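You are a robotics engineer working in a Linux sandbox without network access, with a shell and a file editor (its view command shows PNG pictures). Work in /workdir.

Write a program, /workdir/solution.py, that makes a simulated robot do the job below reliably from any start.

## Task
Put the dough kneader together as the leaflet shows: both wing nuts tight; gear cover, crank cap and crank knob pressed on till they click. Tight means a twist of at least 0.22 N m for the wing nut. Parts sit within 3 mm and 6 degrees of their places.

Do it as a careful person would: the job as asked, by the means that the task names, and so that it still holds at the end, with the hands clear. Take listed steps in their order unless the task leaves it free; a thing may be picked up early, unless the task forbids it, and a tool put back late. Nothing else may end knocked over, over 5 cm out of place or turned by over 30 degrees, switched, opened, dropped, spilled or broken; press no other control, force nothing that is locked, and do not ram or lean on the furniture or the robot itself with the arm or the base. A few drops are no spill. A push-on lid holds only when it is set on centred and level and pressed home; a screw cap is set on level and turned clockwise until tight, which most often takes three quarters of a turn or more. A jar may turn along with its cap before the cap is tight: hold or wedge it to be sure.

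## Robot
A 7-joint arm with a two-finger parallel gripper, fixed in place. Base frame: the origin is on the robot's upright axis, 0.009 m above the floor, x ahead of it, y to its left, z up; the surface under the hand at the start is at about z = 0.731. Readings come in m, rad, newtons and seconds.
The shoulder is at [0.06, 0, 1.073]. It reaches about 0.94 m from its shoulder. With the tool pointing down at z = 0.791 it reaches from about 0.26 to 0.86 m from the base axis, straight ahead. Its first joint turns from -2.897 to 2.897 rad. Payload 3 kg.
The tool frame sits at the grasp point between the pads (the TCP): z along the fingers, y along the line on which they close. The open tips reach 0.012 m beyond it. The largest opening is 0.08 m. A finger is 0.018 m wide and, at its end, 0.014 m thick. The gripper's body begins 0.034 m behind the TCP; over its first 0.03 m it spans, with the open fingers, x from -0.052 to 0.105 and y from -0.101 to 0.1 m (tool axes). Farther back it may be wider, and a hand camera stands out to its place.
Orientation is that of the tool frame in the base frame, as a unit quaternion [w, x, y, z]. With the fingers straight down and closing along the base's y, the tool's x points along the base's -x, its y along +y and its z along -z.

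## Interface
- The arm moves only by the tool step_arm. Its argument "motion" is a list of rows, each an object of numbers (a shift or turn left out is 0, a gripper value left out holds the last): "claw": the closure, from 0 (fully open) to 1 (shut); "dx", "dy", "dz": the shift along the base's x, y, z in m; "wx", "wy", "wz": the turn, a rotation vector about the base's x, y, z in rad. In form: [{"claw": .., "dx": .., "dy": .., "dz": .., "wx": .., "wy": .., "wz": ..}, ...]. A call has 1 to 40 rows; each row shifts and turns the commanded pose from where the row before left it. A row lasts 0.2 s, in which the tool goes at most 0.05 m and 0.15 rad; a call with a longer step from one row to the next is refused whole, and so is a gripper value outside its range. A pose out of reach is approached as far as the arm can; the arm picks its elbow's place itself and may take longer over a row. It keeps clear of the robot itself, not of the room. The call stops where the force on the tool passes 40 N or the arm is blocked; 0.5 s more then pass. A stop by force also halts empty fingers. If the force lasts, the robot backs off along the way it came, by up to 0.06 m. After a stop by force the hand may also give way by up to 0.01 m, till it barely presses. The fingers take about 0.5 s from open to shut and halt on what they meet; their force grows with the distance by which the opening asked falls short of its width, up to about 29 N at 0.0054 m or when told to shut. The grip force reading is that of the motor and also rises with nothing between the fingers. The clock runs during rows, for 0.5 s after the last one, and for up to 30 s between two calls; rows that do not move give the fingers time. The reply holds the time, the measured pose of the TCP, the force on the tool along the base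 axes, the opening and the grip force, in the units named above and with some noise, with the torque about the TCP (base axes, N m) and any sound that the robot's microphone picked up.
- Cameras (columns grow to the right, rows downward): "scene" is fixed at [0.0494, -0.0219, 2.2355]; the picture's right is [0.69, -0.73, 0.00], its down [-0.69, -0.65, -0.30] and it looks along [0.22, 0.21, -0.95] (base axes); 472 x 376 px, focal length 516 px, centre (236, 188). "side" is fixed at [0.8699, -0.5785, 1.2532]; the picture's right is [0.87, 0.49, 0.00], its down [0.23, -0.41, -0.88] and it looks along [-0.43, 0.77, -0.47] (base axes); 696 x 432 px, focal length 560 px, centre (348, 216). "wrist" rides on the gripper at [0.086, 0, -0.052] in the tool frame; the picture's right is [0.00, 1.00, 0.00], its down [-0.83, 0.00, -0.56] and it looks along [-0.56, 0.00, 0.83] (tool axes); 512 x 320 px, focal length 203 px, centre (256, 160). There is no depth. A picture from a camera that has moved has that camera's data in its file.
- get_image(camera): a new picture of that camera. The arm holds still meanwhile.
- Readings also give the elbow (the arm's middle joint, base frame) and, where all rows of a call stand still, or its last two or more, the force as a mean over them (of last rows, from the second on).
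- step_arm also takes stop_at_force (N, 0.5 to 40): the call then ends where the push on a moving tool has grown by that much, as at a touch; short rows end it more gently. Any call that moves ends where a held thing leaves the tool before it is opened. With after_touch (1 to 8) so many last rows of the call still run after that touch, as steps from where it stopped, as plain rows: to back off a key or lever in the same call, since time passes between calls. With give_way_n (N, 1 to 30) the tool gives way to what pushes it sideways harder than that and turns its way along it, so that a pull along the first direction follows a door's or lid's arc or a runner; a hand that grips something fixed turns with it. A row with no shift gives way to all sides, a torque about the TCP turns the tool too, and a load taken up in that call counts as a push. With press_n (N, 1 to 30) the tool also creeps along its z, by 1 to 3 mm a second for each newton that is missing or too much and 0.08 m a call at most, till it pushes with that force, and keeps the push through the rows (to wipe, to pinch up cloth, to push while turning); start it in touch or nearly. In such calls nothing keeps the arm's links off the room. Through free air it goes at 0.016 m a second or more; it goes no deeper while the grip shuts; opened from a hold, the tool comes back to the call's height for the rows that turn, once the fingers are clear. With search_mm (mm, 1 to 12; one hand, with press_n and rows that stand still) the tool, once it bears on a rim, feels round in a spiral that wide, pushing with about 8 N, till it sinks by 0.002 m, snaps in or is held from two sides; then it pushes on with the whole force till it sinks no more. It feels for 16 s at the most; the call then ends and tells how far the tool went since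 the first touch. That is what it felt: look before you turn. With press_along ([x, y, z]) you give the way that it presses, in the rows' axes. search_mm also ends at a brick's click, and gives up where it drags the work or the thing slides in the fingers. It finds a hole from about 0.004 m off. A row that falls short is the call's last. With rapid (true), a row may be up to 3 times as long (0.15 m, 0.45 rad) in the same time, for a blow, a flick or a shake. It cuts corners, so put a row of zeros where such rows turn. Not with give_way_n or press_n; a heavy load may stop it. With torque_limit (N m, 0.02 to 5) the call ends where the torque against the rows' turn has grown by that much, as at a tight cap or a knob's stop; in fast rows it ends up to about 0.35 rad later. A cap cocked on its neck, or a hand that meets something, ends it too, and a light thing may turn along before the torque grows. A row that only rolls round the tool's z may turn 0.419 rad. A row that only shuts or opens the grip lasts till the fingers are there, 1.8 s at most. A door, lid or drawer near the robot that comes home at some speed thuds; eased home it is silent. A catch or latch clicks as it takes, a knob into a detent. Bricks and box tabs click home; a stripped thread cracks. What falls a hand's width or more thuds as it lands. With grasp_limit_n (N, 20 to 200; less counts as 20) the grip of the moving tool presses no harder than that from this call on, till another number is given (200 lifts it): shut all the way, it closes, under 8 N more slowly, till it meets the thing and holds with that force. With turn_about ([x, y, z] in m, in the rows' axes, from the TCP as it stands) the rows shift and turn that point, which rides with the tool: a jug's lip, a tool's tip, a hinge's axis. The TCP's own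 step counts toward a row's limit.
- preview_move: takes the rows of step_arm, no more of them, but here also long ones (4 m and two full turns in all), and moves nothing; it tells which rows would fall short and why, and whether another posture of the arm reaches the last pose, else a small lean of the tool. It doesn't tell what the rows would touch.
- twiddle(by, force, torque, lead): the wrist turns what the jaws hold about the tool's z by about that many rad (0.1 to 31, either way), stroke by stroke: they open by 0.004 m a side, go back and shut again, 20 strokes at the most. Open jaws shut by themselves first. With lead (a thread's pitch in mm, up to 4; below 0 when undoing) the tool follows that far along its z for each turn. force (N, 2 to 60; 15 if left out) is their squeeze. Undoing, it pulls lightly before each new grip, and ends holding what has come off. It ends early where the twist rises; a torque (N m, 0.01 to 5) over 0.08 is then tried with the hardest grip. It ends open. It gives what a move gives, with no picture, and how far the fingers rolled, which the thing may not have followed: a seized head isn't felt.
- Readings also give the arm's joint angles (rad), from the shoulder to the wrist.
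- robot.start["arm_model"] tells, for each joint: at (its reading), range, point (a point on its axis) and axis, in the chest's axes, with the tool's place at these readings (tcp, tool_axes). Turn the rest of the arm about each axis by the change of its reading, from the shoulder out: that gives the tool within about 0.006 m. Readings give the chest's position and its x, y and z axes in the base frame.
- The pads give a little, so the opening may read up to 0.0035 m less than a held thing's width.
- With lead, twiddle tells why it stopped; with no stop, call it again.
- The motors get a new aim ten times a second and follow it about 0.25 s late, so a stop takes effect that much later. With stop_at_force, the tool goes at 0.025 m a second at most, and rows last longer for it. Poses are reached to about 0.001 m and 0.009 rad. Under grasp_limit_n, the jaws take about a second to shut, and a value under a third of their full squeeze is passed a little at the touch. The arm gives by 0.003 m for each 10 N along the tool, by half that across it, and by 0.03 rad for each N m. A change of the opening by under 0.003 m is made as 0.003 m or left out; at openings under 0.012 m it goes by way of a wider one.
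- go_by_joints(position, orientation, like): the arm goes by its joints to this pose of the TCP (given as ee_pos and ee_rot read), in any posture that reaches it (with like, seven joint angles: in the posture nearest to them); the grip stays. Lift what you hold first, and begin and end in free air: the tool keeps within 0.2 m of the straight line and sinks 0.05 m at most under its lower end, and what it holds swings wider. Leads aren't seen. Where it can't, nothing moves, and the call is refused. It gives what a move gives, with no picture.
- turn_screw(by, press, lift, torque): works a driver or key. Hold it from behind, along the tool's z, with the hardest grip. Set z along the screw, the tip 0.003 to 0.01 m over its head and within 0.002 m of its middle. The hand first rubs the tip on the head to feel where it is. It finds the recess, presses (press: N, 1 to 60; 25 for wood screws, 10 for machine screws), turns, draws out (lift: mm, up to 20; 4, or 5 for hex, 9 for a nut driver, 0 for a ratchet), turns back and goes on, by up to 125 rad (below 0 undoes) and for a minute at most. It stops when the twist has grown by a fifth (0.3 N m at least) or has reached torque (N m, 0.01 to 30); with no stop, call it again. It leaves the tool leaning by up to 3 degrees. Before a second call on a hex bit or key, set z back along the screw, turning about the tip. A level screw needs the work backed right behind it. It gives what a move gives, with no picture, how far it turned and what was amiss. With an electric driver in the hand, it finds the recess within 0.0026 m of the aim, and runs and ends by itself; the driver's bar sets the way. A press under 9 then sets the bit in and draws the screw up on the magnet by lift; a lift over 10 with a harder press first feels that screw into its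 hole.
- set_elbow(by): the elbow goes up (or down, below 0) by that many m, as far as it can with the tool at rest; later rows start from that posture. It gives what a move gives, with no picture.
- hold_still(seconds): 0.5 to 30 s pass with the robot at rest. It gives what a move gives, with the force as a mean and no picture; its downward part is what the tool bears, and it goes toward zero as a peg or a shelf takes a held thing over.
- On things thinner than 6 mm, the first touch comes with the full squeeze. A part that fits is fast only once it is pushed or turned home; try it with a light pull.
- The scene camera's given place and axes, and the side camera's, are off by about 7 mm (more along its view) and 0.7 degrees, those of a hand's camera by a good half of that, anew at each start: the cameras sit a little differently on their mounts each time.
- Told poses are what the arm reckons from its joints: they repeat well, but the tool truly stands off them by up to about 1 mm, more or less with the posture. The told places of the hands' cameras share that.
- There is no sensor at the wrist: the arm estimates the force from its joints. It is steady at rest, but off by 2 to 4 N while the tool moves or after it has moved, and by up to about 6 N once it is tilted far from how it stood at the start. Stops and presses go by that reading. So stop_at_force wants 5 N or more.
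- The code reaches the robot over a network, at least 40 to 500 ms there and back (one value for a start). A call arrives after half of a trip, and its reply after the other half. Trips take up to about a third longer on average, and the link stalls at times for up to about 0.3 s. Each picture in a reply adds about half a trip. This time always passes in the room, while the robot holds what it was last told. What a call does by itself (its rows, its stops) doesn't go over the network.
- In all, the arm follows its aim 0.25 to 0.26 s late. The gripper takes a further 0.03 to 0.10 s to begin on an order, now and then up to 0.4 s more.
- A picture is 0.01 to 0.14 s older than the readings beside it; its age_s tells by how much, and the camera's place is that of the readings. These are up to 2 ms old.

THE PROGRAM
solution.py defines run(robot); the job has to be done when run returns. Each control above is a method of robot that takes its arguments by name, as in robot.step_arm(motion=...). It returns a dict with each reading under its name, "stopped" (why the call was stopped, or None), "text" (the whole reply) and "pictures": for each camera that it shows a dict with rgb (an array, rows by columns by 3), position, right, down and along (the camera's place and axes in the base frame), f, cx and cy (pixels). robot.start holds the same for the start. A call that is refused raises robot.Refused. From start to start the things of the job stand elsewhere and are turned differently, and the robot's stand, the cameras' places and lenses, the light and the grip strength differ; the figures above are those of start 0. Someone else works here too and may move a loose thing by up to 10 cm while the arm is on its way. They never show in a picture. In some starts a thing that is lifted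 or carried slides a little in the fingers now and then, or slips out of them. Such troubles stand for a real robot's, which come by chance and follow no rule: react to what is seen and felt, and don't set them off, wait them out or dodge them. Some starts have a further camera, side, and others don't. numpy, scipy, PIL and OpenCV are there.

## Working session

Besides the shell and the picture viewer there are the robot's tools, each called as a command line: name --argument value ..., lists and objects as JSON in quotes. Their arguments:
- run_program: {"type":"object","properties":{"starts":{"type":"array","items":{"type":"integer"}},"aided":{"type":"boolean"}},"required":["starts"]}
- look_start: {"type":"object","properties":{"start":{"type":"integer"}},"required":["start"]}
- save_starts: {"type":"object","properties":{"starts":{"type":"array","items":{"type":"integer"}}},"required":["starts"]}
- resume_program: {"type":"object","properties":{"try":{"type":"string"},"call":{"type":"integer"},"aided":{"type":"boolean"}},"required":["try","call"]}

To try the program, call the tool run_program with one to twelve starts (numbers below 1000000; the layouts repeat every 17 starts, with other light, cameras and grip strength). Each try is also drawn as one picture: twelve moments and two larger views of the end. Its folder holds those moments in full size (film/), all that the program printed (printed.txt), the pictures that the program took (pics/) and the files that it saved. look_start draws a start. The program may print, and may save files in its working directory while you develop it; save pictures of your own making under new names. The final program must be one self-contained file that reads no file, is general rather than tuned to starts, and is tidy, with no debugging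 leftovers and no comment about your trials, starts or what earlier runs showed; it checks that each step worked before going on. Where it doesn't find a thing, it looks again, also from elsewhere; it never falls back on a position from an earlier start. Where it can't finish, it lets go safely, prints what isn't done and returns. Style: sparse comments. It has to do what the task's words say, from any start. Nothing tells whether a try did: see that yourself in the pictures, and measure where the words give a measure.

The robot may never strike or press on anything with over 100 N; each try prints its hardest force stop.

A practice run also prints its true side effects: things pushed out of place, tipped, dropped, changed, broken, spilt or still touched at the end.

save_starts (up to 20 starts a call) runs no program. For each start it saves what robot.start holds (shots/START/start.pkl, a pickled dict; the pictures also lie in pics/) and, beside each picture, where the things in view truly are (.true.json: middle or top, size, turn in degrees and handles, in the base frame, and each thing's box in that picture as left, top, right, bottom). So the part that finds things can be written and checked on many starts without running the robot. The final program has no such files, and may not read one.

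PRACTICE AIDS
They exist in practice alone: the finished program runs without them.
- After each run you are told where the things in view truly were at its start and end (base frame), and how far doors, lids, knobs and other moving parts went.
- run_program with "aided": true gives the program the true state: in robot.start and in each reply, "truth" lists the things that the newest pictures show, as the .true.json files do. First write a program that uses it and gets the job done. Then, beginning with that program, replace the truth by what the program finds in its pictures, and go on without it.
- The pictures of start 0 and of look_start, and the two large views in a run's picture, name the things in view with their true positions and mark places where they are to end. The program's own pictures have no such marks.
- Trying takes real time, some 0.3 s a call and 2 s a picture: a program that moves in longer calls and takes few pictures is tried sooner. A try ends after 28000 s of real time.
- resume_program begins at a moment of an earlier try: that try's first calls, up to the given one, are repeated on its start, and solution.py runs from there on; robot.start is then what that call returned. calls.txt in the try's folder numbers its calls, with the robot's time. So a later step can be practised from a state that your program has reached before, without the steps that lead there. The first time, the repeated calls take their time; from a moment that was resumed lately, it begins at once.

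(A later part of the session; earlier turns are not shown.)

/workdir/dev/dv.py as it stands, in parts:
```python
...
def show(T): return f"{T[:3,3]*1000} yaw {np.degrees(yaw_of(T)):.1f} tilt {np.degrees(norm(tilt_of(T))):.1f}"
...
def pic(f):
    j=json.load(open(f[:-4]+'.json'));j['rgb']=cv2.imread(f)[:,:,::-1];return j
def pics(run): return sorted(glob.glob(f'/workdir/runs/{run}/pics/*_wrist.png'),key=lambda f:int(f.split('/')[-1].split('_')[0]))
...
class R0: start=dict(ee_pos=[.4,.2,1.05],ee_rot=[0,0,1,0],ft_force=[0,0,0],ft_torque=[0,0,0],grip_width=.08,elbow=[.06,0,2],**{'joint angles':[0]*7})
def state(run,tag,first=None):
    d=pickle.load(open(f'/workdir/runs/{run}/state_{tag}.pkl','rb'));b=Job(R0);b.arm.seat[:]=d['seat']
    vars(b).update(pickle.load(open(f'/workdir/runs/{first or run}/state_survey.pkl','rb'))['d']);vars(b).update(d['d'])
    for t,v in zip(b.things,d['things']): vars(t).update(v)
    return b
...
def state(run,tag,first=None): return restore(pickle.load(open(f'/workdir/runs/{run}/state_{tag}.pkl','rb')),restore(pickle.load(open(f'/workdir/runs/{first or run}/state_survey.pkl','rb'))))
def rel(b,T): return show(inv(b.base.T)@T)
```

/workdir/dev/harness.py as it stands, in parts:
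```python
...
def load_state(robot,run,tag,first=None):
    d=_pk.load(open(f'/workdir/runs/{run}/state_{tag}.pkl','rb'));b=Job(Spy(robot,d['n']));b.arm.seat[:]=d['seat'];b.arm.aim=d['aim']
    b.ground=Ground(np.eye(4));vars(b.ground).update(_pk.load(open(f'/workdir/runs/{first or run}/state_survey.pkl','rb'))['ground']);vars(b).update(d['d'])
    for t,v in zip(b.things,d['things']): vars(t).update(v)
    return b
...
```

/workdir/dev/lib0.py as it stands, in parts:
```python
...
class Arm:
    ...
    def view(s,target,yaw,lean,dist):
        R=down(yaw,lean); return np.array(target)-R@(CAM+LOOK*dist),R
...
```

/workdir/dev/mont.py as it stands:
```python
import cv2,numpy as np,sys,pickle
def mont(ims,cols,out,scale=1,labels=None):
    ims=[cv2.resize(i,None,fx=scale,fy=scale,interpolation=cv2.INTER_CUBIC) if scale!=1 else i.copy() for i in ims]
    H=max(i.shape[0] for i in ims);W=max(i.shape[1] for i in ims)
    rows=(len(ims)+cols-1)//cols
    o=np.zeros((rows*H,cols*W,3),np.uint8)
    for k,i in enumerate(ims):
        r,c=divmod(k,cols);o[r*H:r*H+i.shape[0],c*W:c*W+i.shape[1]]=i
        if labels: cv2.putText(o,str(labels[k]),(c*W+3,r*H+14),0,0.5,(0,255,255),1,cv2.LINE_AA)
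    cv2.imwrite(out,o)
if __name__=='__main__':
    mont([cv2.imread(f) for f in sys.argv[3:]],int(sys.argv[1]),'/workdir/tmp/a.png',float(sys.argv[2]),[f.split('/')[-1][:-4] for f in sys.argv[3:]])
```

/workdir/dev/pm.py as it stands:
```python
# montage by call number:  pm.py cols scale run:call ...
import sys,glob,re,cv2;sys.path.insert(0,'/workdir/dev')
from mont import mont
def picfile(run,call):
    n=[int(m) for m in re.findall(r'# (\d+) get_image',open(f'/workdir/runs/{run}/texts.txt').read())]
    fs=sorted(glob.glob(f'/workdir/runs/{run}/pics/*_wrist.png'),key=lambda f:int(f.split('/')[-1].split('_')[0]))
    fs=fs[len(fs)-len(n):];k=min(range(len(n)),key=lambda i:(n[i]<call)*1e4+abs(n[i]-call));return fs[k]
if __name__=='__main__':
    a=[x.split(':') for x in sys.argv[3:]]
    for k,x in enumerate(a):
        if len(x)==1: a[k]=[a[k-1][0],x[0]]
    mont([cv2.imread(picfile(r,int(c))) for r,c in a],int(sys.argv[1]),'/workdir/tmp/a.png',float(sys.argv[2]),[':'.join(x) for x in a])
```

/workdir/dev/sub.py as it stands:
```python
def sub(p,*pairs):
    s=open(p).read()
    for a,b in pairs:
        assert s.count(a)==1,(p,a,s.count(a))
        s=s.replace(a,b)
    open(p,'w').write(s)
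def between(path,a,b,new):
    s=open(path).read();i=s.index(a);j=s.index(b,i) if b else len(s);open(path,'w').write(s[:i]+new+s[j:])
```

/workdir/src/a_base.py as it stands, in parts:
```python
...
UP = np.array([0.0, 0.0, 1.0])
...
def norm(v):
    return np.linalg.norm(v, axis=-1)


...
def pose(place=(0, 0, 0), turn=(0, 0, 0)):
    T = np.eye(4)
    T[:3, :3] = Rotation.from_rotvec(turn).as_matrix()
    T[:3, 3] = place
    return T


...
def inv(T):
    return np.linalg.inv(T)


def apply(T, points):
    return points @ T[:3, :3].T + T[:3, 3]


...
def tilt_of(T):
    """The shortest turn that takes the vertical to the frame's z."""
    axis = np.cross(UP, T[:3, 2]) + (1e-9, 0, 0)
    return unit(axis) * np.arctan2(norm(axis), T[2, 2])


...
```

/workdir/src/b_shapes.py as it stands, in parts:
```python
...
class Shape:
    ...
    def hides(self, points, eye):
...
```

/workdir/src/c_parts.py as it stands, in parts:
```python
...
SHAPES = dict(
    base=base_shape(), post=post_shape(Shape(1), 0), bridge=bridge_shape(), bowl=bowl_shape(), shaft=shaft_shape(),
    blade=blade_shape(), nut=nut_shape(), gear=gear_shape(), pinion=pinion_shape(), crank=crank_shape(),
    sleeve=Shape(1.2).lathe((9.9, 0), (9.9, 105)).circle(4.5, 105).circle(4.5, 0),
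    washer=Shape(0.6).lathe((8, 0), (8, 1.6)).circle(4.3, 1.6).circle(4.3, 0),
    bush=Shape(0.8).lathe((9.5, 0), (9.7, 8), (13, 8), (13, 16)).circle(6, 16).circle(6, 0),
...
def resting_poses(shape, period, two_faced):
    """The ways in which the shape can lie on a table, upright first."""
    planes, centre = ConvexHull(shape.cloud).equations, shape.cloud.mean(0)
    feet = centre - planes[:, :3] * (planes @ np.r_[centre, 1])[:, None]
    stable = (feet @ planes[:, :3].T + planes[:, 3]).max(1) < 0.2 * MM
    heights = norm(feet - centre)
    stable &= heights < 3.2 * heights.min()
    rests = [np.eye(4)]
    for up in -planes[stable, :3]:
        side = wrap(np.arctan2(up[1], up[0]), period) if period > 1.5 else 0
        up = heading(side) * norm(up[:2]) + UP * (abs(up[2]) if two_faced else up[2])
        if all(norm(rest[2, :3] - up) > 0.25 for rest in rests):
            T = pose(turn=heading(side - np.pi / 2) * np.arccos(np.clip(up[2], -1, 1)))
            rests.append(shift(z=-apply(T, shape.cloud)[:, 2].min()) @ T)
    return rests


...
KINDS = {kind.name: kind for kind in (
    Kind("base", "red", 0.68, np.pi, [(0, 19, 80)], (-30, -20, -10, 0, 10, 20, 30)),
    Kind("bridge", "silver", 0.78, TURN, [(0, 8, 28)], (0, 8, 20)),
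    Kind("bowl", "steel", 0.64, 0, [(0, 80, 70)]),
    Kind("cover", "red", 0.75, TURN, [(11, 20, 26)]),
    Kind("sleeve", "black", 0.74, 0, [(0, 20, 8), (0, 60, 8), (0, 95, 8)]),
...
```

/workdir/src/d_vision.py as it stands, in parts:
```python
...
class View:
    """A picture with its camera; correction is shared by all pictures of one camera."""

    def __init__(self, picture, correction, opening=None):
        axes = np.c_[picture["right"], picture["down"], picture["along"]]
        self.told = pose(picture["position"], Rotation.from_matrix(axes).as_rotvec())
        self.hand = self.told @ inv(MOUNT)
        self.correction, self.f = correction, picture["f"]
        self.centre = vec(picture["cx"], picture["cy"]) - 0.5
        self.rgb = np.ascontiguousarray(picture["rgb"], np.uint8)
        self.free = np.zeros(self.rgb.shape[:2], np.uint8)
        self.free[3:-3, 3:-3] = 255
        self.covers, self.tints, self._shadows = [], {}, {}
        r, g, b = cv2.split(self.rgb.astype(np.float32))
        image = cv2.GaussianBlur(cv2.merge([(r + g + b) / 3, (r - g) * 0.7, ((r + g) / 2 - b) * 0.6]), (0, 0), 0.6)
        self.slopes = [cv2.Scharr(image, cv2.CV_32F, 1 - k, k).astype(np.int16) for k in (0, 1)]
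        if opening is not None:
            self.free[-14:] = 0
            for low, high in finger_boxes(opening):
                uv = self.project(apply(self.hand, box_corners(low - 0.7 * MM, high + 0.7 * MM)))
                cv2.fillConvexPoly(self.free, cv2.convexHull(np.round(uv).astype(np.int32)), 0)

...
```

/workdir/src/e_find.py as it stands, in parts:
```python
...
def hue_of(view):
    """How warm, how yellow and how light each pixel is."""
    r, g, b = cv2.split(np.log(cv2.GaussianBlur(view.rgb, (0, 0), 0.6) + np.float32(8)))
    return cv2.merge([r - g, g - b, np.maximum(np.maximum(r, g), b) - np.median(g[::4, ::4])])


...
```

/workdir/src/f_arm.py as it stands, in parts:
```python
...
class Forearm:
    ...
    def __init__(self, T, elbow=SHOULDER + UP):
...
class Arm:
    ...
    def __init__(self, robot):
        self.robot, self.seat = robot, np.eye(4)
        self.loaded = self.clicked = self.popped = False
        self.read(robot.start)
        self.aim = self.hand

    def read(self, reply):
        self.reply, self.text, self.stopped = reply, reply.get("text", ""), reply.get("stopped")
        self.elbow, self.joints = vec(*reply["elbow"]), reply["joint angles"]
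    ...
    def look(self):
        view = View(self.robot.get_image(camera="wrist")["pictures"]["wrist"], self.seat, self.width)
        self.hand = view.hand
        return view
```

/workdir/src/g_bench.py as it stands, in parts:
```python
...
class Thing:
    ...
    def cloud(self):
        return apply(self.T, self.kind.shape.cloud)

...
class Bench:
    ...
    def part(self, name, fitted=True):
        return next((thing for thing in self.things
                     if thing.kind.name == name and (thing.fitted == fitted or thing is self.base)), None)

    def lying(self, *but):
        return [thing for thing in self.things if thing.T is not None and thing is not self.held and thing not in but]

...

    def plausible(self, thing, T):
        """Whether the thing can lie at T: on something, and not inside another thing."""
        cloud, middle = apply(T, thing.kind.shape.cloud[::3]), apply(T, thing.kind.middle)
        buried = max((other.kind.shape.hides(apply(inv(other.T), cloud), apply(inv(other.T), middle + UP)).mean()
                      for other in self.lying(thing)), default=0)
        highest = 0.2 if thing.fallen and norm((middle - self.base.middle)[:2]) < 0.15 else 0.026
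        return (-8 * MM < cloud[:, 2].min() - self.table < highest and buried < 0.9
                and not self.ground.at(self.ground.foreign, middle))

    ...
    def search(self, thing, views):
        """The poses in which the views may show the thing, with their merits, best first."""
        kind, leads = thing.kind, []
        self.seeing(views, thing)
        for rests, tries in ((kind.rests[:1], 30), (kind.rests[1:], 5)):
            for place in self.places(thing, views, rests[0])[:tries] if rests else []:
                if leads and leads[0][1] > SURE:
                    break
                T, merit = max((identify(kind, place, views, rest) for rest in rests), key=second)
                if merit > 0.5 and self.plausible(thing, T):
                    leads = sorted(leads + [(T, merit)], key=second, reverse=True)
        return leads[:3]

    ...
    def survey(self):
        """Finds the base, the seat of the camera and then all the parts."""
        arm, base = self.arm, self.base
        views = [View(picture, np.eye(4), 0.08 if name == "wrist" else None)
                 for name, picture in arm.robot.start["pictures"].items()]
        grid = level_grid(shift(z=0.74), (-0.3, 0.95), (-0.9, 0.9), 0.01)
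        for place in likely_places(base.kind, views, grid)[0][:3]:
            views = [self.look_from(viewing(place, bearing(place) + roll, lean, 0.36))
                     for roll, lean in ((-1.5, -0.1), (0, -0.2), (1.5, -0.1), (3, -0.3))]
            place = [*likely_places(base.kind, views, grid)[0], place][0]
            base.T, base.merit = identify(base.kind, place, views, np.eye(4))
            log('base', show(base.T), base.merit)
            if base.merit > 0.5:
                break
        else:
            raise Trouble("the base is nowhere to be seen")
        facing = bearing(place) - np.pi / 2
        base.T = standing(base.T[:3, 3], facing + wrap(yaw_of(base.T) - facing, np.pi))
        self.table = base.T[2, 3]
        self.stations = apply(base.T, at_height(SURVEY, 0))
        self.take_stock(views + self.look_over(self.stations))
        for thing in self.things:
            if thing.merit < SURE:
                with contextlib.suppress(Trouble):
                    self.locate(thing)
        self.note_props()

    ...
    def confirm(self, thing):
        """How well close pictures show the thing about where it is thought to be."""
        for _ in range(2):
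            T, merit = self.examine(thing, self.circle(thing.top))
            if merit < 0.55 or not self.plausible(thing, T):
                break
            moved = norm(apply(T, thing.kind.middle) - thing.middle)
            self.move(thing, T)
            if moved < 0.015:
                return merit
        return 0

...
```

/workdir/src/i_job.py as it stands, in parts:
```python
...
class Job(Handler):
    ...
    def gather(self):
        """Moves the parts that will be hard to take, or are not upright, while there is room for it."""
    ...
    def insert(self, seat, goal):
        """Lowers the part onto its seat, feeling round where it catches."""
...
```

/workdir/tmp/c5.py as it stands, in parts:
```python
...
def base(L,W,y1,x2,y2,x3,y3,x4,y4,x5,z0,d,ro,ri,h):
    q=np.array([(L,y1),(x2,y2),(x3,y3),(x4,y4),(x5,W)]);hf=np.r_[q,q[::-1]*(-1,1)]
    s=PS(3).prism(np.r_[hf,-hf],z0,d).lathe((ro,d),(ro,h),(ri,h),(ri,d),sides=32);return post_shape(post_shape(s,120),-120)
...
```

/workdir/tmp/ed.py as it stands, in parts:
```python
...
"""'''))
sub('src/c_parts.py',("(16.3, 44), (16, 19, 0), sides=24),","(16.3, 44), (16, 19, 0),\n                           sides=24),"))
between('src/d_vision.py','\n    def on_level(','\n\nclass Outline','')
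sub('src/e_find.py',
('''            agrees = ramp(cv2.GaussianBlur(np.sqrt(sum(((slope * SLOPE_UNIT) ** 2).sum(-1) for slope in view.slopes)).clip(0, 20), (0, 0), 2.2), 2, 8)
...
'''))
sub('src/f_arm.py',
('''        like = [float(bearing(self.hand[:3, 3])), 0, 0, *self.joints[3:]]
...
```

View /workdir/tmp/a.png

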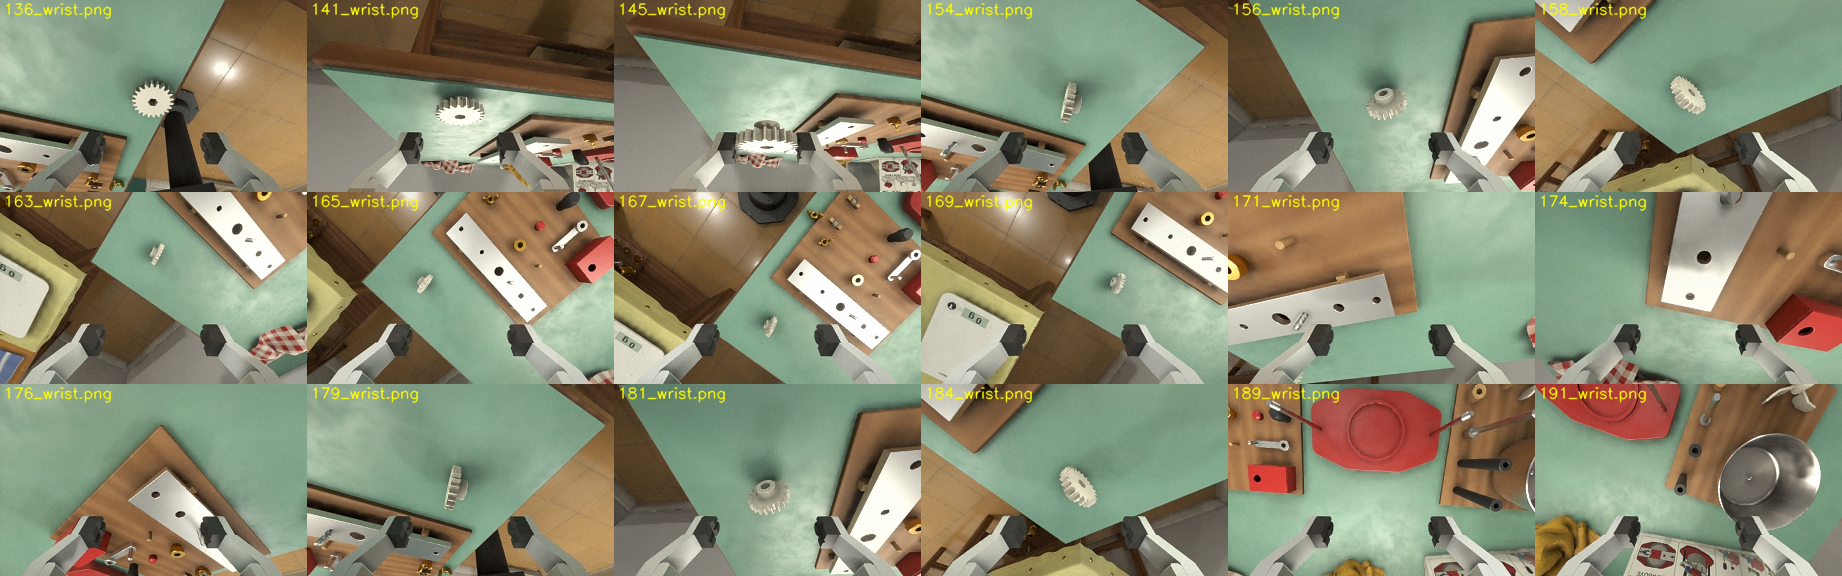

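```bash
cd /workdir && cat > tmp/e1.py <<'E'
import sys;sys.path.insert(0,'dev')
from sub import sub
sub('src/c_parts.py',("heights < 3.2 * heights.min()","heights < 4.5 * heights.min()"))
sub('src/d_vision.py',('''    def __init__(self, picture, correction, opening=None):''','''    def __init__(self, picture, correction, opening=None, cast=(0, 0)):'''),
 ('''        self.correction, self.f = correction, picture["f"]''','''        self.correction, self.cast, self.f = correction, np.float32(cast), picture["f"]'''))
sub('src/e_find.py',('''    return cv2.merge([r - g, g - b, np.maximum(np.maximum(r, g), b) - np.median(g[::4, ::4])])
''','''    light = np.maximum(np.maximum(r, g), b) - np.median(g[::4, ::4])
    return cv2.merge([r - g - view.cast[0], g - b - view.cast[1], light])


def cast_of(view):
    """The colour cast of a picture, as the grey fingers show it."""
    inner = np.s_[3:-14, 3:-3]
    return view.cast + np.median(hue_of(view)[inner][view.free[inner] == 0, :2], 0) - (0.01, 0.06)
'''))
sub('src/f_arm.py',('''        self.aim = self.hand

    def read(''','''        self.aim = self.hand
        self.cast = cast_of(View(robot.start["pictures"]["wrist"], self.seat, self.width))

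    def read('''),
 ('''self.seat, self.width)
        self.hand = view.hand
''','''self.seat, self.width, self.cast)
        if self.width > 0.075:
            self.cast += 0.1 * (cast_of(view) - self.cast)
        self.hand = view.hand
'''))
sub('src/g_bench.py',('''    def plausible(self, thing, T):
        """Whether the thing can lie at T: on something, and not inside another thing."""''','''    def plausible(self, thing, T, merit):
        """Whether the thing can lie at T: on something, and not where another thing shows better."""'''),
('''        buried = max((other.kind.shape.hides(apply(inv(other.T), cloud), apply(inv(other.T), middle + UP)).mean()
                      for other in self.lying(thing)), default=0)
''','''        buried = any(other.kind.shape.hides(apply(inv(other.T), cloud), apply(inv(other.T), middle + UP)).mean()
                     > (0.15 if other.kind.span < 0.07 and other.merit > merit else 0.9) for other in self.lying(thing))
'''),("and buried < 0.9","and not buried"),("and self.plausible(thing, T):","and self.plausible(thing, T, merit):"),("not self.plausible(thing, T):","not self.plausible(thing, T, merit):"),
('''        views = [View(picture, np.eye(4), 0.08 if name == "wrist" else None)
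                 for name, picture in arm.robot.start["pictures"].items()]''','''        views = [View(picture, np.eye(4), *(arm.width, arm.cast) if name == "wrist" else ())
                 for name, picture in arm.robot.start["pictures"].items()]'''))
E
cat > tmp/k1.py <<'E'
exec(open('/workdir/dev/dv.py').read())
print({k.name:[int(np.degrees(norm(tilt_of(r)))) for r in k.rests] for k in KINDS.values()})
print({k.name:round(k.span,3) for k in KINDS.values()})
E
python3 tmp/k1.py; python3 tmp/e1.py; python3 tmp/k1.py; cat tmp/res.py; cat tmp/full.py; cat build.sh
```

```text
{'base': [0, 97, 123, 179], 'bridge': [0, 172, 140, 140, 159, 159], 'bowl': [0, 79, 179], 'cover': [0, 89, 89, 179, 89, 89], 'sleeve': [0, 89], 'dripper': [0, 88, 52, 179], 'blade': [0, 146, 123, 147, 89, 179], 'crank': [0, 100, 100, 167, 162], 'gear': [0, 179], 'knob': [0, 80, 179], 'bush': [0, 66, 89, 179], 'cap': [0, 89, 130, 179], 'nut': [0, 126, 126, 110, 110, 91, 91, 179], 'rod': [0, 85], 'shaft': [0, 92], 'pinion': [0, 101], 'washer': [0]}
{'base': np.float64(0.145), 'bridge': np.float64(0.138), 'bowl': np.float64(0.085), 'cover': np.float64(0.05), 'sleeve': np.float64(0.01), 'dripper': np.float64(0.018), 'blade': np.float64(0.058), 'crank': np.float64(0.043), 'gear': np.float64(0.024), 'knob': np.float64(0.013), 'bush': np.float64(0.013), 'cap': np.float64(0.009), 'nut': np.float64(0.018), 'rod': np.float64(0.009), 'shaft': np.float64(0.011), 'pinion': np.float64(0.012), 'washer': np.float64(0.008)}
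{'base': [0, 97, 123, 179], 'bridge': [0, 172, 140, 140, 159, 159], 'bowl': [0, 79, 179], 'cover': [0, 89, 89, 179, 89, 89], 'sleeve': [0, 89], 'dripper': [0, 88, 52, 179], 'blade': [0, 146, 123, 147, 89, 179], 'crank': [0, 100, 100, 167, 162], 'gear': [0, 179], 'knob': [0, 80, 179], 'bush': [0, 66, 89, 179], 'cap': [0, 89, 130, 179], 'nut': [0, 126, 126, 110, 110, 91, 91, 179], 'rod': [0, 85], 'shaft': [0, 92], 'pinion': [0, 101, 179], 'washer': [0]}
{'base': np.float64(0.145), 'bridge': np.float64(0.138), 'bowl': np.float64(0.085), 'cover': np.float64(0.05), 'sleeve': np.float64(0.01), 'dripper': np.float64(0.018), 'blade': np.float64(0.058), 'crank': np.float64(0.043), 'gear': np.float64(0.024), 'knob': np.float64(0.013), 'bush': np.float64(0.013), 'cap': np.float64(0.009), 'nut': np.float64(0.018), 'rod': np.float64(0.009), 'shaft': np.float64(0.011), 'pinion': np.float64(0.012), 'washer': np.float64(0.008)}
def run(robot):
    b=load_state(robot,'030_start58','survey');a=b.arm;way=bearing(b.base.middle)
    for r in (0.46,0.5,0.6,0.64):
        b.travel(at_level(standing(SHOULDER + (r-.06) * heading(way), way), b.table + 0.32))
        log(r,a.joints,a.reply['t']);a.untwist();log('  ',a.joints,a.reply['t'],extra(a))
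        try:
            j=a.joints;a.read(a.robot.go_by_joints(position=a.reply["ee_pos"], orientation=a.reply["ee_rot"], like=[way-2.6,-j[1],2.6,*j[3:]]));a.aim=a.hand;log('  back',a.joints,a.reply['t'],extra(a))
        except robot.Refused as e: log('refused',e)
_run=run
def run(robot):
    try: _run(Spy(robot))
    except Exception:
        import traceback;log('FAILED',traceback.format_exc())
#!/bin/bash
cd /workdir; if [ -n "$1" ]; then cat src/*.py dev/harness.py "$@" > solution.py; else cat src/*.py | grep -v '^ *log(' > solution.py; fi; python3 -m py_compile solution.py && wc -l solution.py
```

```bash
cd /workdir && sed -i 's/heights < 4.5 \* heights.min()/heights < 3.6 * heights.min()/' src/c_parts.py && cat > tmp/k4.py <<'E'
exec(open('/workdir/dev/dv.py').read())
s=SHAPES['gear'];print(s.cloud.mean(0),s.bounds)
planes, centre = ConvexHull(s.cloud).equations, s.cloud.mean(0)
feet = centre - planes[:, :3] * (planes @ np.r_[centre, 1])[:, None]
st=(feet @ planes[:, :3].T + planes[:, 3]).max(1);m=abs(planes[:,2])<.1
print(np.unique(np.round(st[m]*1000,2)),np.unique(np.round(norm(feet-centre)*1000,1)))
E
python3 tmp/k4.py; grep -n 'gear' src/c_parts.py; python3 tmp/k1.py | head -1; sed -n 1,60p src/b_shapes.py
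```

```text
[-0.    0.    0.01] [[-0.02 -0.02  0.  ]
 [ 0.02  0.02  0.02]]
[0.] [ 5.2 12.8 16.7 16.8 16.9 23.8 24. ]
53:def gear_shape():
77:    blade=blade_shape(), nut=nut_shape(), gear=gear_shape(), pinion=pinion_shape(), crank=crank_shape(),
88:HEXES = dict(gear=Shape(0.4).prism(hexagon(10.3), 17.9, 18), pinion=Shape(0.5).prism(hexagon(10), 36, 47.2))
139:    Kind("gear", "white", 0.48, TURN / 22, [(0, 8, 20)]),
{'base': [0, 97, 123, 179], 'bridge': [0, 172, 140, 140, 159, 159], 'bowl': [0, 79, 179], 'cover': [0, 89, 89, 179, 89, 89], 'sleeve': [0, 89], 'dripper': [0, 88, 52, 179], 'blade': [0, 146, 123, 147, 89, 179], 'crank': [0, 100, 100, 167, 162], 'gear': [0, 179], 'knob': [0, 80, 179], 'bush': [0, 66, 89, 179], 'cap': [0, 89, 130, 179], 'nut': [0, 126, 126, 110, 110, 91, 91, 179], 'rod': [0, 85], 'shaft': [0, 92], 'pinion': [0, 101, 179], 'washer': [0]}
# ---------------------------------------------------------------- shapes (given in mm)

def polygon(r, sides, phase=0.0):
    angles = phase + np.arange(sides) * TURN / sides
    return r * np.c_[np.cos(angles), np.sin(angles)]


def hexagon(flats):
    return polygon(flats / np.sqrt(3), 6, np.pi / 6)


def rectangle(x0, x1, half):
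    return np.array([(x0, -half), (x1, -half), (x1, half), (x0, half)], float)


def cog(count, flank, phase=0.0):
    tooth = [complex(r, -w) for r, w in flank] + [complex(r, w) for r, w in flank[::-1]]
    rim = np.outer(np.exp(1j * (phase + np.arange(count) * TURN / count)), tooth).ravel()
    return np.c_[rim.real, rim.imag]


def at_height(outline, z):
    return np.c_[outline, np.full(len(outline), z)]


class Shape:
    """Edge points, round walls and hiding faces of a rigid thing."""

    def __init__(self, step):
        self.step = step * MM
        self.points, self.tangents = np.zeros((0, 3)), np.zeros((0, 3))
        self.walls, self.faces = np.zeros((0, 5)), np.zeros((0, 3, 3))
        self.cloud = np.zeros((0, 3))

    def _between(self, a, b, step):
        count = max(1, int(round(norm(b - a) / step)))
        return a + np.outer((np.arange(count) + 0.5) / count, b - a)

    def _edge(self, a, b):
        points = self._between(a, b, self.step)
        self.points = np.r_[self.points, points]
        self.tangents = np.r_[self.tangents, np.tile(unit(b - a), (len(points), 1))]

    def _skin(self, rings, capped=True):
        for low, high in zip(rings, rings[1:]):
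            self.cloud = np.vstack([self.cloud] + [self._between(a, b, 4 * MM) for a, b in zip(low, high)])
        for ring in rings:
            self.cloud = np.vstack([self.cloud, ring] + [self._between(a, b, 4 * MM) for a, b in
                                                         zip(ring, np.roll(ring, -1, 0)) if norm(b - a) > 5 * MM])
        if capped:
            rings = [rings[0] * 0 + rings[0].mean(0)] + rings + [rings[-1] * 0 + rings[-1].mean(0)]
        for a, d in zip(rings, rings[1:]):
            b, c = np.roll(a, -1, 0), np.roll(d, -1, 0)
            self.faces = np.r_[self.faces, np.stack([a, b, c], 1), np.stack([a, c, d], 1)]
        normals = np.cross(self.faces[:, 1] - self.faces[:, 0], self.faces[:, 2] - self.faces[:, 0])
        solid = norm(normals) > 1e-9
        self.faces, self.normals = self.faces[solid], unit(normals[solid])
        self.bounds = np.array([self.cloud.min(0), self.cloud.max(0)])

    def every(self, step):
```

```bash
cd /workdir && sed -i 's/heights < 3.6 \* heights.min()/heights < (5 if period else 3.2) * heights.min()/' src/c_parts.py && python3 tmp/k1.py | head -1; sed -i 's/heights < (5 if period else 3.2) \* heights.min()/heights < 4.8 * heights.min()/' src/c_parts.py && python3 tmp/k1.py | head -1; cat dev/harness.py; cat tmp/g7.py; grep -n 'R0' dev/dv.py | head -2
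```

```text
{'base': [0, 97, 123, 179], 'bridge': [0, 172, 140, 140, 159, 159], 'bowl': [0, 79, 179], 'cover': [0, 89, 89, 179, 89, 89], 'sleeve': [0, 89], 'dripper': [0, 88, 52, 179], 'blade': [0, 146, 123, 147, 89, 179], 'crank': [0, 100, 100, 167, 162], 'gear': [0, 89, 179], 'knob': [0, 80, 179], 'bush': [0, 66, 89, 179], 'cap': [0, 89, 130, 179], 'nut': [0, 126, 126, 110, 110, 91, 91, 179], 'rod': [0, 85], 'shaft': [0, 92], 'pinion': [0, 101, 179], 'washer': [0]}
{'base': [0, 97, 123, 179], 'bridge': [0, 172, 140, 140, 159, 159], 'bowl': [0, 79, 179], 'cover': [0, 89, 89, 179, 89, 89], 'sleeve': [0, 89], 'dripper': [0, 88, 52, 179], 'blade': [0, 146, 123, 147, 89, 179], 'crank': [0, 100, 100, 167, 162], 'gear': [0, 89, 179], 'knob': [0, 80, 179], 'bush': [0, 66, 89, 179], 'cap': [0, 89, 130, 179], 'nut': [0, 126, 126, 110, 110, 91, 91, 179], 'rod': [0, 85], 'shaft': [0, 92], 'pinion': [0, 101, 179], 'washer': [0]}


# ======== development harness
import pickle as _pk, time as _tm, re as _re, os as _os, resource as _rs
np.set_printoptions(precision=2,suppress=True,linewidth=200)
_LOG=open('log.txt','w')
def log(*a): print(*a,file=_LOG,flush=True)
def show(T): return f"{T[:3,3]*1000} yaw {np.degrees(yaw_of(T)):.1f} tilt {np.degrees(tilt_of(T)[:2]).round(1)}"
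def extra(a): return ' | '.join(l for l in a.text.split('\n') if l.split(':')[0] not in ('t','ee_pos','ee_rot','ft_force','mean force','ft_torque','grip_width','grasp_force','joint angles','elbow','chest position','chest axes','stops so far') and not l.startswith('joints allow'))
class Spy:
    def __init__(s,robot,n=0): s._r=robot;s.start=robot.start;s.Refused=robot.Refused;s.n=n;s.p=0;s.f=open('texts.txt','w')
    def __getattr__(s,name):
        fn=getattr(s._r,name)
        def call(**kw):
            o=fn(**kw);s.n+=1;s.p+=name=='get_image'
            print('#',s.n,name,{k:(len(v) if k=='motion' else v) for k,v in kw.items()},'\n',o.get('text'),file=s.f,flush=True)
            for l in o.get('text','').split('\n'):
                if 'sound' in l or 'heard' in l: log('   SOUND',s.n,l)
            return o
        return call
def save_state(b,tag):
    n=b.arm.robot.n
    d={k:v for k,v in vars(b).items() if k in ('table','stations','props')}
    _pk.dump(dict(**(dict(ground=vars(b.ground)) if tag=='survey' else {}),n=n,d=d,seat=b.arm.seat,aim=b.arm.aim,things=[{k:v for k,v in vars(t).items() if k!='kind'} for t in b.things]),open(f'state_{tag}.pkl','wb'))
    log('== state',tag,'call',n,'pic',b.arm.robot.p,'t',b.arm.reply['t'],'cpu %.0f'%_tm.process_time(),'MB',_rs.getrusage(0).ru_maxrss//1024,_tm.strftime('%H:%M:%S'))
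def load_state(robot,run,tag,first=None):
    d=_pk.load(open(f'/workdir/runs/{run}/state_{tag}.pkl','rb'));b=Job(Spy(robot,d['n']));b.arm.seat[:]=d['seat'];b.arm.aim=d['aim']
    b.ground=Ground(np.eye(4));vars(b.ground).update(_pk.load(open(f'/workdir/runs/{first or run}/state_survey.pkl','rb'))['ground']);vars(b).update(d['d'])
    for t,v in zip(b.things,d['things']): vars(t).update(v)
    return b
def steps(b,first=0,last=99):
    for k in range(first,min(last+1,len(STEPS))):
        log('STEP',k,STEPS[k].name);b.mount(*STEPS[k:k+2]);save_state(b,k)
exec(open('/workdir/dev/dv.py').read())
L=[];log=lambda *a:L.append(re.sub(' +',' ',' '.join(map(str,a))))
RUNS=dict(zip([0,1,2,3,4,5,6,7,8,9,10,13],['026_start%d'%k for k in (17,18,19,20,21,22,23,24,25,26,27,30)]));RUNS.update({k:'025_start%d'%k for k in (11,12,14,15,16)})
def fresh(st):
    b=state(RUNS[st],'survey');g=b.ground;g.inland=depth_in(g.mess<8) if not g.inland.any() else g.inland;b.props=[];b.note_props();b.travel=b.arm.line=b.arm.follow=lambda *a,**k:0;return b
def down(b,t,g,points,say=True):
    b.held,b.hold=t,g.hold;b.arm.hand=g.hand;b.arm.width=g.width;X=b.free_spot(points);b.held=None;t.set_downs+=1
    if say: print('    ',L[-2][7:],'|',L[-1][:90])
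    r=max(t.kind.rests[t.kind.name in('dripper','rod'):],key=lambda r:-abs(norm(tilt_of(r))-norm(tilt_of(X))))
    t.T=standing(X[:3,3],yaw_of(X),unit(tilt_of(X))*norm(tilt_of(r)));t.T=b.grounded(t);return X
def goals_of(b,s): return [(shift(z=w.loose)@g,w.toll) for w in s.ways() for g in b.goals(s)[0]]
if __name__=='__main__':
  for st in eval(sys.argv[1]):
    b=fresh(st);print('##',st);t0=time.time()
    to_come=[apply(b.nominal(s),SHAPES[s.name].cloud) for s in STEPS]
    for t in b.things:
        points=thinned(np.vstack([b.obstacles(t)]+to_come))
        order=[s.name for s in STEPS]+['base'];then=thinned(np.vstack([b.obstacles(t,*[o for o in b.things[1:] if o.kind.name in order[:order.index(t.kind.name)]])]+to_come[:order.index(t.kind.name)]))
        for _ in range(4):
            if t.kind.name in ("base","bowl",*TIPPY) or b.handy(t,then): break
            g,_=b.choose_grasp(t,[],b.obstacles(t))
            if g is None:
                try: b.drag(t);print(t.kind.name,L[-1]);continue
                except Trouble as e: print('   NO GRASP',e,rel(b,t.T));break
            down(b,t,g,points)
    for s in STEPS:
        t=b.part(s.name,False)
        for _ in range(3):
            g,d=b.choose_grasp(t,goals_of(b,s),b.obstacles(t))
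            if g is None:
                try: b.drag(t);print(t.kind.name,L[-1]);continue
                except Trouble as e: print('   NO GRASP at step',e,rel(b,t.T));break
            if d:
                if float(L[-1].split()[2])>11: print('   dear',L[-1])
                break
            print('  via');down(b,t,g,b.obstacles(t))
        t.T,t.fitted=b.goals(s)[0][0],True
    print('  %.0fs'%(time.time()-t0),flush=True)
40:class R0: start=dict(ee_pos=[.4,.2,1.05],ee_rot=[0,0,1,0],ft_force=[0,0,0],ft_torque=[0,0,0],grip_width=.08,elbow=[.06,0,2],**{'joint angles':[0]*7})
42:    d=pickle.load(open(f'/workdir/runs/{run}/state_{tag}.pkl','rb'));b=Job(R0);b.arm.seat[:]=d['seat']
```

```bash
cd /workdir && sed -i "s/^class R0: start=dict(/class R0: start=dict(pictures=dict(wrist=pic('\/workdir\/start0\/pics\/000_wrist.png')),/" dev/dv.py && cat > tmp/k5.py <<'E'
exec(open('/workdir/dev/dv.py').read())
log=lambda *a:0
def tinted(p,g): p['rgb']=np.clip(p['rgb']*np.array(g),0,255).astype(np.uint8);return p
for arg in sys.argv[1:]:
    run,*g=arg.split(':');g=eval(g[0]) if g else (1,1,1)
    fs=pics(run);it=iter(fs[1:])
    class R: start=dict(R0.start,pictures={f.split('_')[-1][:-4]:tinted(pic(f),g) for f in glob.glob(f'runs/{run}/pics/000_*.png')})
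    b=Job(R);b.look_from=lambda T:View(tinted(pic(next(it)),g),b.arm.seat,0.08,b.arm.cast);b.arm.line=lambda *a:0;b.locate=lambda t:0
    try: b.survey()
    except Trouble as e: print(arg,e);continue
    print(arg,b.arm.cast,' '.join('%s %.2f'%(t.kind.name[:3],t.merit) for t in b.things),'foreign %.2f boards %.2f'%(b.ground.foreign.mean(),b.ground.boards.mean()),[rel(b,t.T)[:22] for t in b.things[-2:] if t.T is not None],flush=True)
E
(python3 tmp/k5.py 037_start99 036_start97 037_start93 037_start102 033_start1 > tmp/o1.txt 2>&1 &) ; python3 tmp/k5.py 035_start81 035_start83 035_start81:0.8,1,1.2 035_start83:1.15,1,.75 035_start85:.85,1,.85; sleep 20; cat tmp/o1.txt
```

```text
035_start81 [-0.07 -0.12] bas 0.77 bri 0.98 bow 0.88 cov 0.98 sle 1.04 sle 1.03 dri 0.99 bla 1.05 cra 0.97 gea 1.01 kno 1.00 bus 1.06 cap 1.06 nut 1.02 nut 0.96 rod 0.91 sha 0.94 pin 0.98 was 1.11 was 1.06 foreign 0.13 boards 0.25 ['[ 204.99 -139.92   15.', '[ 260.03 -139.91   16.']
035_start83 [0.04 0.03] bas 0.89 bri 1.01 bow 0.89 cov 1.01 sle 1.09 sle 1.11 dri 1.02 bla 0.95 cra 1.04 gea 0.88 kno 1.12 bus 0.96 cap 1.01 nut 1.08 nut 1.04 rod 0.91 sha 1.03 pin 0.86 was 0.95 was 1.00 foreign 0.15 boards 0.26 ['[ 205.17 -140.48   15.', '[ 260.21 -140.15   16.']
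035_start81:0.8,1,1.2 [-0.29 -0.27] bas 0.75 bri 1.00 bow 0.92 cov 0.98 sle 1.04 sle 1.02 dri 0.98 bla 1.04 cra 0.97 gea 1.00 kno 1.01 bus 1.04 cap 1.03 nut 1.00 nut 0.92 rod 0.90 sha 0.94 pin 0.99 was 1.11 was 1.06 foreign 0.13 boards 0.25 ['[ 204.94 -139.93   16.', '[ 260.04 -139.85   16.']
035_start83:1.15,1,.75 [0.16 0.3 ] bas 0.86 bri 0.97 bow 0.91 cov 0.98 sle 1.09 sle 1.11 dri 1.02 bla 0.94 cra 1.03 gea 0.81 kno 1.10 bus 0.93 cap 0.96 nut 1.06 nut 1.03 rod 0.85 sha 1.03 pin 0.85 was 0.91 was 0.96 foreign 0.12 boards 0.25 ['[ 205.2  -140.46   15.', '[ 260.24 -140.08   16.']
035_start85:.85,1,.85 [-0.17  0.11] bas 0.70 bri 1.00 bow 1.01 cov 1.09 sle 1.09 sle 1.07 dri 1.03 bla 1.01 cra 0.98 gea 1.08 kno 0.97 bus 0.97 cap 1.02 nut 1.03 nut 0.86 rod 0.95 sha 1.01 pin 0.83 was 0.98 was 1.03 foreign 0.13 boards 0.26 ['[ 198.8  -146.86   15.', '[ 253.8  -150.93   15.']
037_start99 [0.28 0.13] bas 0.77 bri 0.98 bow 0.99 cov 1.02 sle 1.03 sle 1.05 dri 1.04 bla 1.04 cra 1.01 gea 1.15 kno 1.05 bus 0.93 cap 0.94 nut 1.00 nut 1.10 rod 0.79 sha 0.96 pin 0.81 was 0.99 was 0.95 foreign 0.12 boards 0.27 ['[ 253.67 -125.65   15.', '[ 198.72 -123.99   15.']
036_start97 [0.16 0.11] bas 0.81 bri 1.06 bow 1.01 cov 1.08 sle 1.13 sle 1.06 dri 1.04 bla 1.02 cra 1.05 gea 1.13 kno 1.05 bus 1.08 cap 1.07 nut 1.18 nut 1.17 rod 0.90 sha 1.08 pin 1.02 was 1.02 was 1.06 foreign 0.14 boards 0.25 ['[ 205.08 -140.3    15.', '[ 259.94 -140.22   16.']
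037_start93 [-0.    0.01] bas 0.88 bri 1.03 bow 0.98 cov 1.07 sle 1.08 sle 1.01 dri 1.06 bla 1.05 cra 1.07 gea 1.03 kno 1.05 bus 1.00 cap 1.07 nut 0.99 nut 0.97 rod 1.01 sha 0.99 pin 0.85 was 1.03 was 1.03 foreign 0.14 boards 0.24 ['[ 202.69 -141.81   16.', '[ 257.63 -143.17   16.']
037_start102 [0.04 0.05] bas 0.73 bri 1.02 bow 0.97 cov 1.04 sle 1.04 sle 1.05 dri 0.97 bla 0.99 cra 0.99 gea 0.93 kno 1.00 bus 0.96 cap 0.98 nut 0.86 nut 0.84 rod 0.78 sha 0.98 pin 0.81 was 1.03 was 0.97 foreign 0.14 boards 0.26 ['[ 198.94 -146.7    16.', '[ 253.75 -150.7    15.']
033_start1 [-0.07 -0.08] bas 0.96 bri 1.01 bow 1.02 cov 1.07 sle 1.03 sle 1.06 dri 1.05 bla 1.06 cra 1.00 gea 1.17 kno 1.02 bus 1.06 cap 1.01 nut 1.02 nut 1.06 rod 0.84 sha 1.02 pin 0.98 was 1.11 was 1.07 foreign 0.14 boards 0.25 ['[ 203.62 -142.3    16.', '[ 258.53 -144.33   15.']
```

```bash
cd /workdir && cat > tmp/res.py <<'E'
def run(robot):
    b=load_state(robot,'037_start93','survey');a=b.arm;a.aim=a.hand
    g=b.part('gear',False);g.T=b.base.T@pose((.529,-.196,.018),(np.pi,0,0));g.fallen=True
    b.things=[t for t in b.things if t.kind.name!='nut']
    b.gather();log(show(inv(b.base.T)@g.T))
_run=run
def run(robot):
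    try: _run(robot)
    except Exception:
        import traceback;log('FAILED',traceback.format_exc())
E
./build.sh tmp/res.py; cat > tmp/k1.py <<'E'
exec(open('/workdir/dev/dv.py').read())
fs=pics('036_start102');print(len(fs))
b=state('037_start102',11)
for i,f in enumerate(fs):
    if i>215 and i<400:
        v=View(pic(f),np.eye(4));print(i,(apply(inv(b.base.T),v.hand[:3,3])*1000).astype(int),end='')
fs=fs[-6:]
mont([cv2.imread(f) for f in fs],3,'/workdir/tmp/a.png',1,[f.split('/')[-1] for f in fs])
E
python3 tmp/k1.py | sed 's/  */ /g'
```

```text
2132 solution.py
978
216 [ 531 -141 76]217 [ 531 -142 75]218 [ 531 -142 75]219 [ 543 -149 40]220 [ 536 -142 66]221 [ 531 -141 71]222 [ 531 -142 71]223 [ 531 -142 70]224 [ 530 -141 43]225 [ 530 -141 67]226 [120 0 179]227 [120 0 157]228 [120 -1 154]229 [119 -1 153]230 [119 -1 153]231 [119 0 154]232 [119 -1 152]233 [119 -1 152]234 [120 0 152]235 [119 -1 151]236 [119 -1 150]237 [120 0 150]238 [120 -1 150]239 [120 -1 150]240 [120 -1 147]241 [120 -1 191]242 [119 -1 191]243 [119 -1 191]244 [ 0 0 179]245 [ 0 0 178]246 [ 0 0 188]247 [321 -36 73]248 [321 -36 73]249 [322 -36 74]250 [321 -36 49]251 [322 -36 82]252 [ 0 0 205]253 [ 0 0 183]254 [ 0 0 149]255 [ 0 0 189]256 [ 0 0 180]257 [ 0 0 189]258 [352 234 78]259 [352 234 77]260 [352 234 77]261 [353 233 44]262 [354 237 75]263 [ 1 0 206]264 [ 1 0 184]265 [ 0 0 162]266 [ 0 0 199]267 [ 0 0 198]268 [ 0 0 198]269 [219 14 123]270 [219 14 143]271 [219 14 103]272 [218 14 90]273 [219 14 94]274 [ 32 0 229]275 [ 32 0 229]276 [ 33 0 229]277 [162 104 223]278 [ 45 52 223]279 [ 98 -64 222]280 [215 -12 223]281 [-23 85 185]282 [-23 86 165]283 [-23 86 145]284 [147 38 138]285 [148 38 188]286 [148 38 188]287 [151 53 192]288 [152 53 172]289 [151 53 132]290 [139 91 31]291 [ 34 0 229]292 [ 34 0 229]293 [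 33 0 229]294 [151 52 132]295 [151 53 172]296 [151 53 192]297 [154 28 182]298 [153 29 193]299 [153 29 162]300 [125 56 164]301 [125 57 173]302 [125 57 193]303 [158 146 222]304 [ 43 91 223]305 [ 99 -23 222]306 [214 31 222]307 [-34 -78 175]308 [-33 -78 184]309 [-33 -78 145]310 [154 19 168]311 [154 20 188]312 [155 19 178]313 [149 16 173]314 [149 16 193]315 [150 16 173]316 [ 113 -197 100]317 [ 113 -197 101]318 [ 113 -198 100]319 [-16 106 229]320 [-217 130 229]321 [-428 98 235]322 [-504 -84 230]323 [-324 -147 229]324 [-141 -150 229]325 [ 41 -153 230]326 [ 223 -158 229]327 [ 433 -152 229]328 [458 -4 245]329 [304 1 229]330 [144 24 230]331 [178 190 251]332 [328 126 264]333 [151 27 184]334 [151 28 184]335 [151 27 164]336 [125 57 162]337 [125 57 172]338 [125 57 192]339 [157 146 223]340 [ 42 91 222]341 [ 99 -23 223]342 [215 31 223]343 [-29 -79 174]344 [-29 -79 184]345 [-28 -79 144]346 [155 18 168]347 [155 18 188]348 [155 18 169]349 [153 29 183]350 [153 29 193]351 [153 29 162]352 [125 56 162]353 [125 57 172]354 [125 57 192]355 [158 147 223]356 [ 42 91 222]357 [100 -22 223]358 [214 31 222]359 [-34 -77 165]360 [-34 -77 185]361 [-35 -77 145]362 [-37 -45 169]363 [-37 -45 199]364 [-37 -45 179]365 [ 115 -200 98]366 [ 115 -199 98]367 [ 114 -199 98]368 [156 19 171]369 [155 19 191]370 [155 19 170]371 [153 29 182]372 [153 29 192]373 [153 29 162]374 [126 58 163]375 [126 58 173]376 [125 58 192]377 [158 146 222]378 [ 43 91 222]379 [ 99 -22 222]380 [214 32 222]381 [-34 -78 164]382 [-34 -78 184]383 [-34 -78 144]384 [ 114 -200 89]385 [ 114 -201 89]386 [ 115 -201 89]387 [152 18 172]388 [153 18 191]389 [152 19 172]390 [148 29 161]391 [148 29 190]392 [148 29 190]393 [ 34 0 229]394 [ 33 0 229]395 [ 33 0 229]396 [125 57 192]397 [125 57 172]398 [126 57 152]399 [159 147 222]
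```

View /workdir/tmp/a.png

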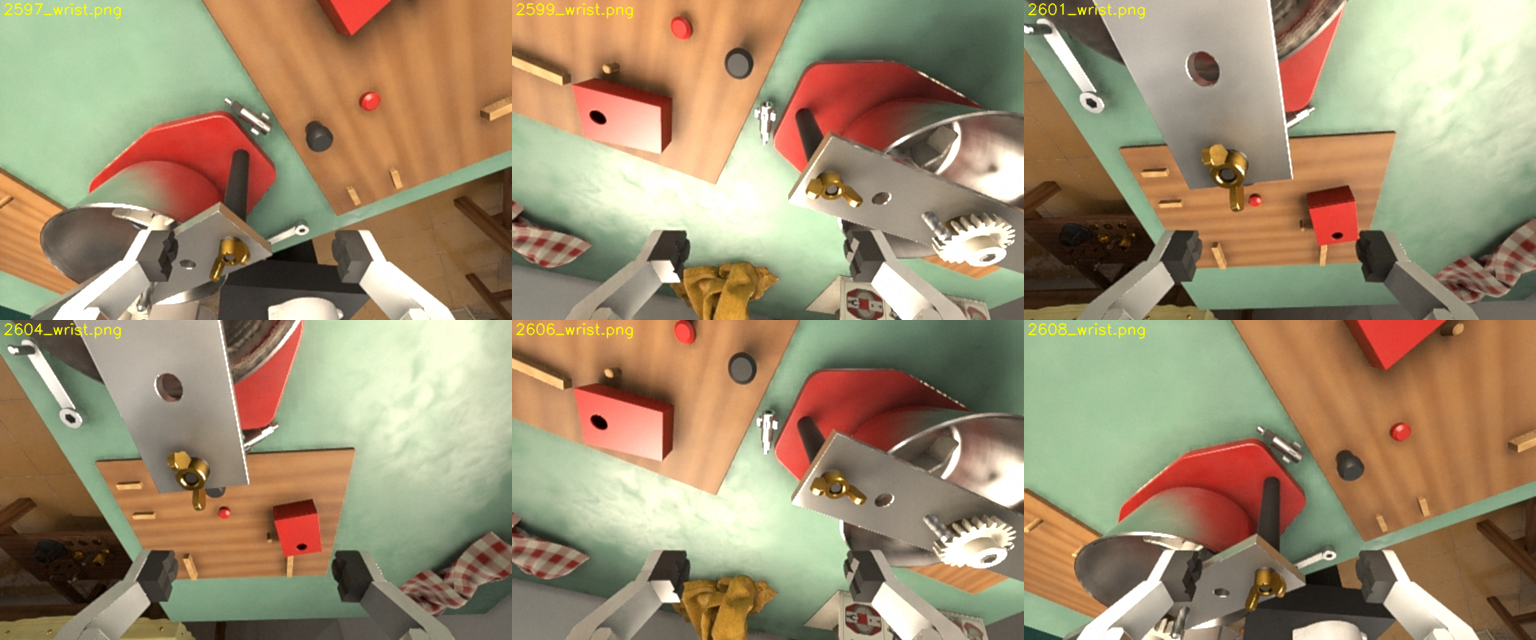

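resume_program --try "037_start93" --call 61

```text
start 93: the program ran to its end; ended at 146 s after 0 calls; force stops 0; side effects: none; picture: runs/038_start93/film.png
truly, at the start (base frame, m): kneader base middle [0.377, 0.405, 0.821], turned -39.0 degrees; kneader bowl middle [0.157, 0.677, 0.803], turned -41.0 degrees; drive shaft middle [0.214, 0.529, 0.822], turned -41.0 degrees; dough blade middle [0.022, 0.529, 0.782], turned -129.0 degrees; pillar sleeve middle [0.299, 0.628, 0.81], turned -41.0 degrees; pillar sleeve middle [0.256, 0.578, 0.81], turned -41.0 degrees; kneader bridge middle [0.668, 0.145, 0.784], turned 49.0 degrees; post washer middle [0.443, 0.167, 0.766], turned -41.0 degrees; post washer middle [0.485, 0.131, 0.766], turned -41.0 degrees; brass bush middle [0.609, 0.183, 0.765], turned -41.0 degrees; large gear middle [0.781, 0.447, 0.758], turned 16.0 degrees; steel pinion middle [0.378, 0.147, 0.778], turned 147.0 degrees; kneader crank middle [0.58, 0.287, 0.771], turned -41.0 degrees; breaker rod middle [0.093, 0.488, 0.798], turned -41.0 degrees; water dripper middle [0.347, 0.236, 0.771], turned 165.0 degrees; wing nut middle [0.523, 0.108, 0.766], turned 103.0 degrees
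truly, at the end (base frame, m):
```

```bash
cd /workdir && tail -3 runs/038_start93/log.txt; cat > tmp/e1.py <<'E'
import sys;sys.path.insert(0,'dev')
from sub import sub
sub('src/d_vision.py',('''    def __init__(self, picture, correction, opening=None, cast=(0, 0)):''','''    def __init__(self, picture, correction, opening=None):'''),
 ('''correction, np.float32(cast), picture["f"]''','''correction, (0, 0), picture["f"]'''))
sub('src/e_find.py',('''    return view.cast + np.median(hue_of(view)[inner][view.free[inner] == 0, :2], 0) - (0.01, 0.06)
''','''    return np.median(hue_of(view)[inner][view.free[inner] == 0, :2], 0) - np.float32((0.01, 0.06))
'''))
sub('src/f_arm.py',('''        self.cast = cast_of(View(robot.start["pictures"]["wrist"], self.seat, self.width))
''',''),('''        self.robot, self.seat = robot, np.eye(4)''','''        self.robot, self.seat, self.casts = robot, np.eye(4), []'''),
 ('''self.seat, self.width, self.cast)
        if self.width > 0.075:
            self.cast += 0.1 * (cast_of(view) - self.cast)
        self.hand = view.hand
''','''self.seat, self.width)
        if self.width > 0.075 or not self.casts:
            self.casts.append(cast_of(view))
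        self.hand, view.cast = view.hand, np.median(self.casts[-30:], 0)
'''))
sub('src/g_bench.py',
('''        views = [View(picture, np.eye(4), *(arm.width, arm.cast) if name == "wrist" else ())
                 for name, picture in arm.robot.start["pictures"].items()]''','''        views = [View(picture, np.eye(4)) for name, picture in arm.robot.start["pictures"].items() if name != "wrist"]
        views.append(arm.look())'''))
E
python3 tmp/e1.py; ./build.sh tmp/res.py; python3 - <<'E'
import re
L=[l.split() for l in open('/workdir/runs/036_start102/calls.txt')]
g=[l[0] for l in L if l[-1]=='get_image'];print([(k+1,g[k]) for k in (272,273,276,288,289,290,296)])
E
```

```text
                             ~~~~~~~~~~~~~~~~~~~~~~~^^^^^^^^^
KeyError: 'wrist'

2131 solution.py
[(273, '852'), (274, '856'), (277, '863'), (289, '888'), (290, '892'), (291, '898'), (297, '911')]
```

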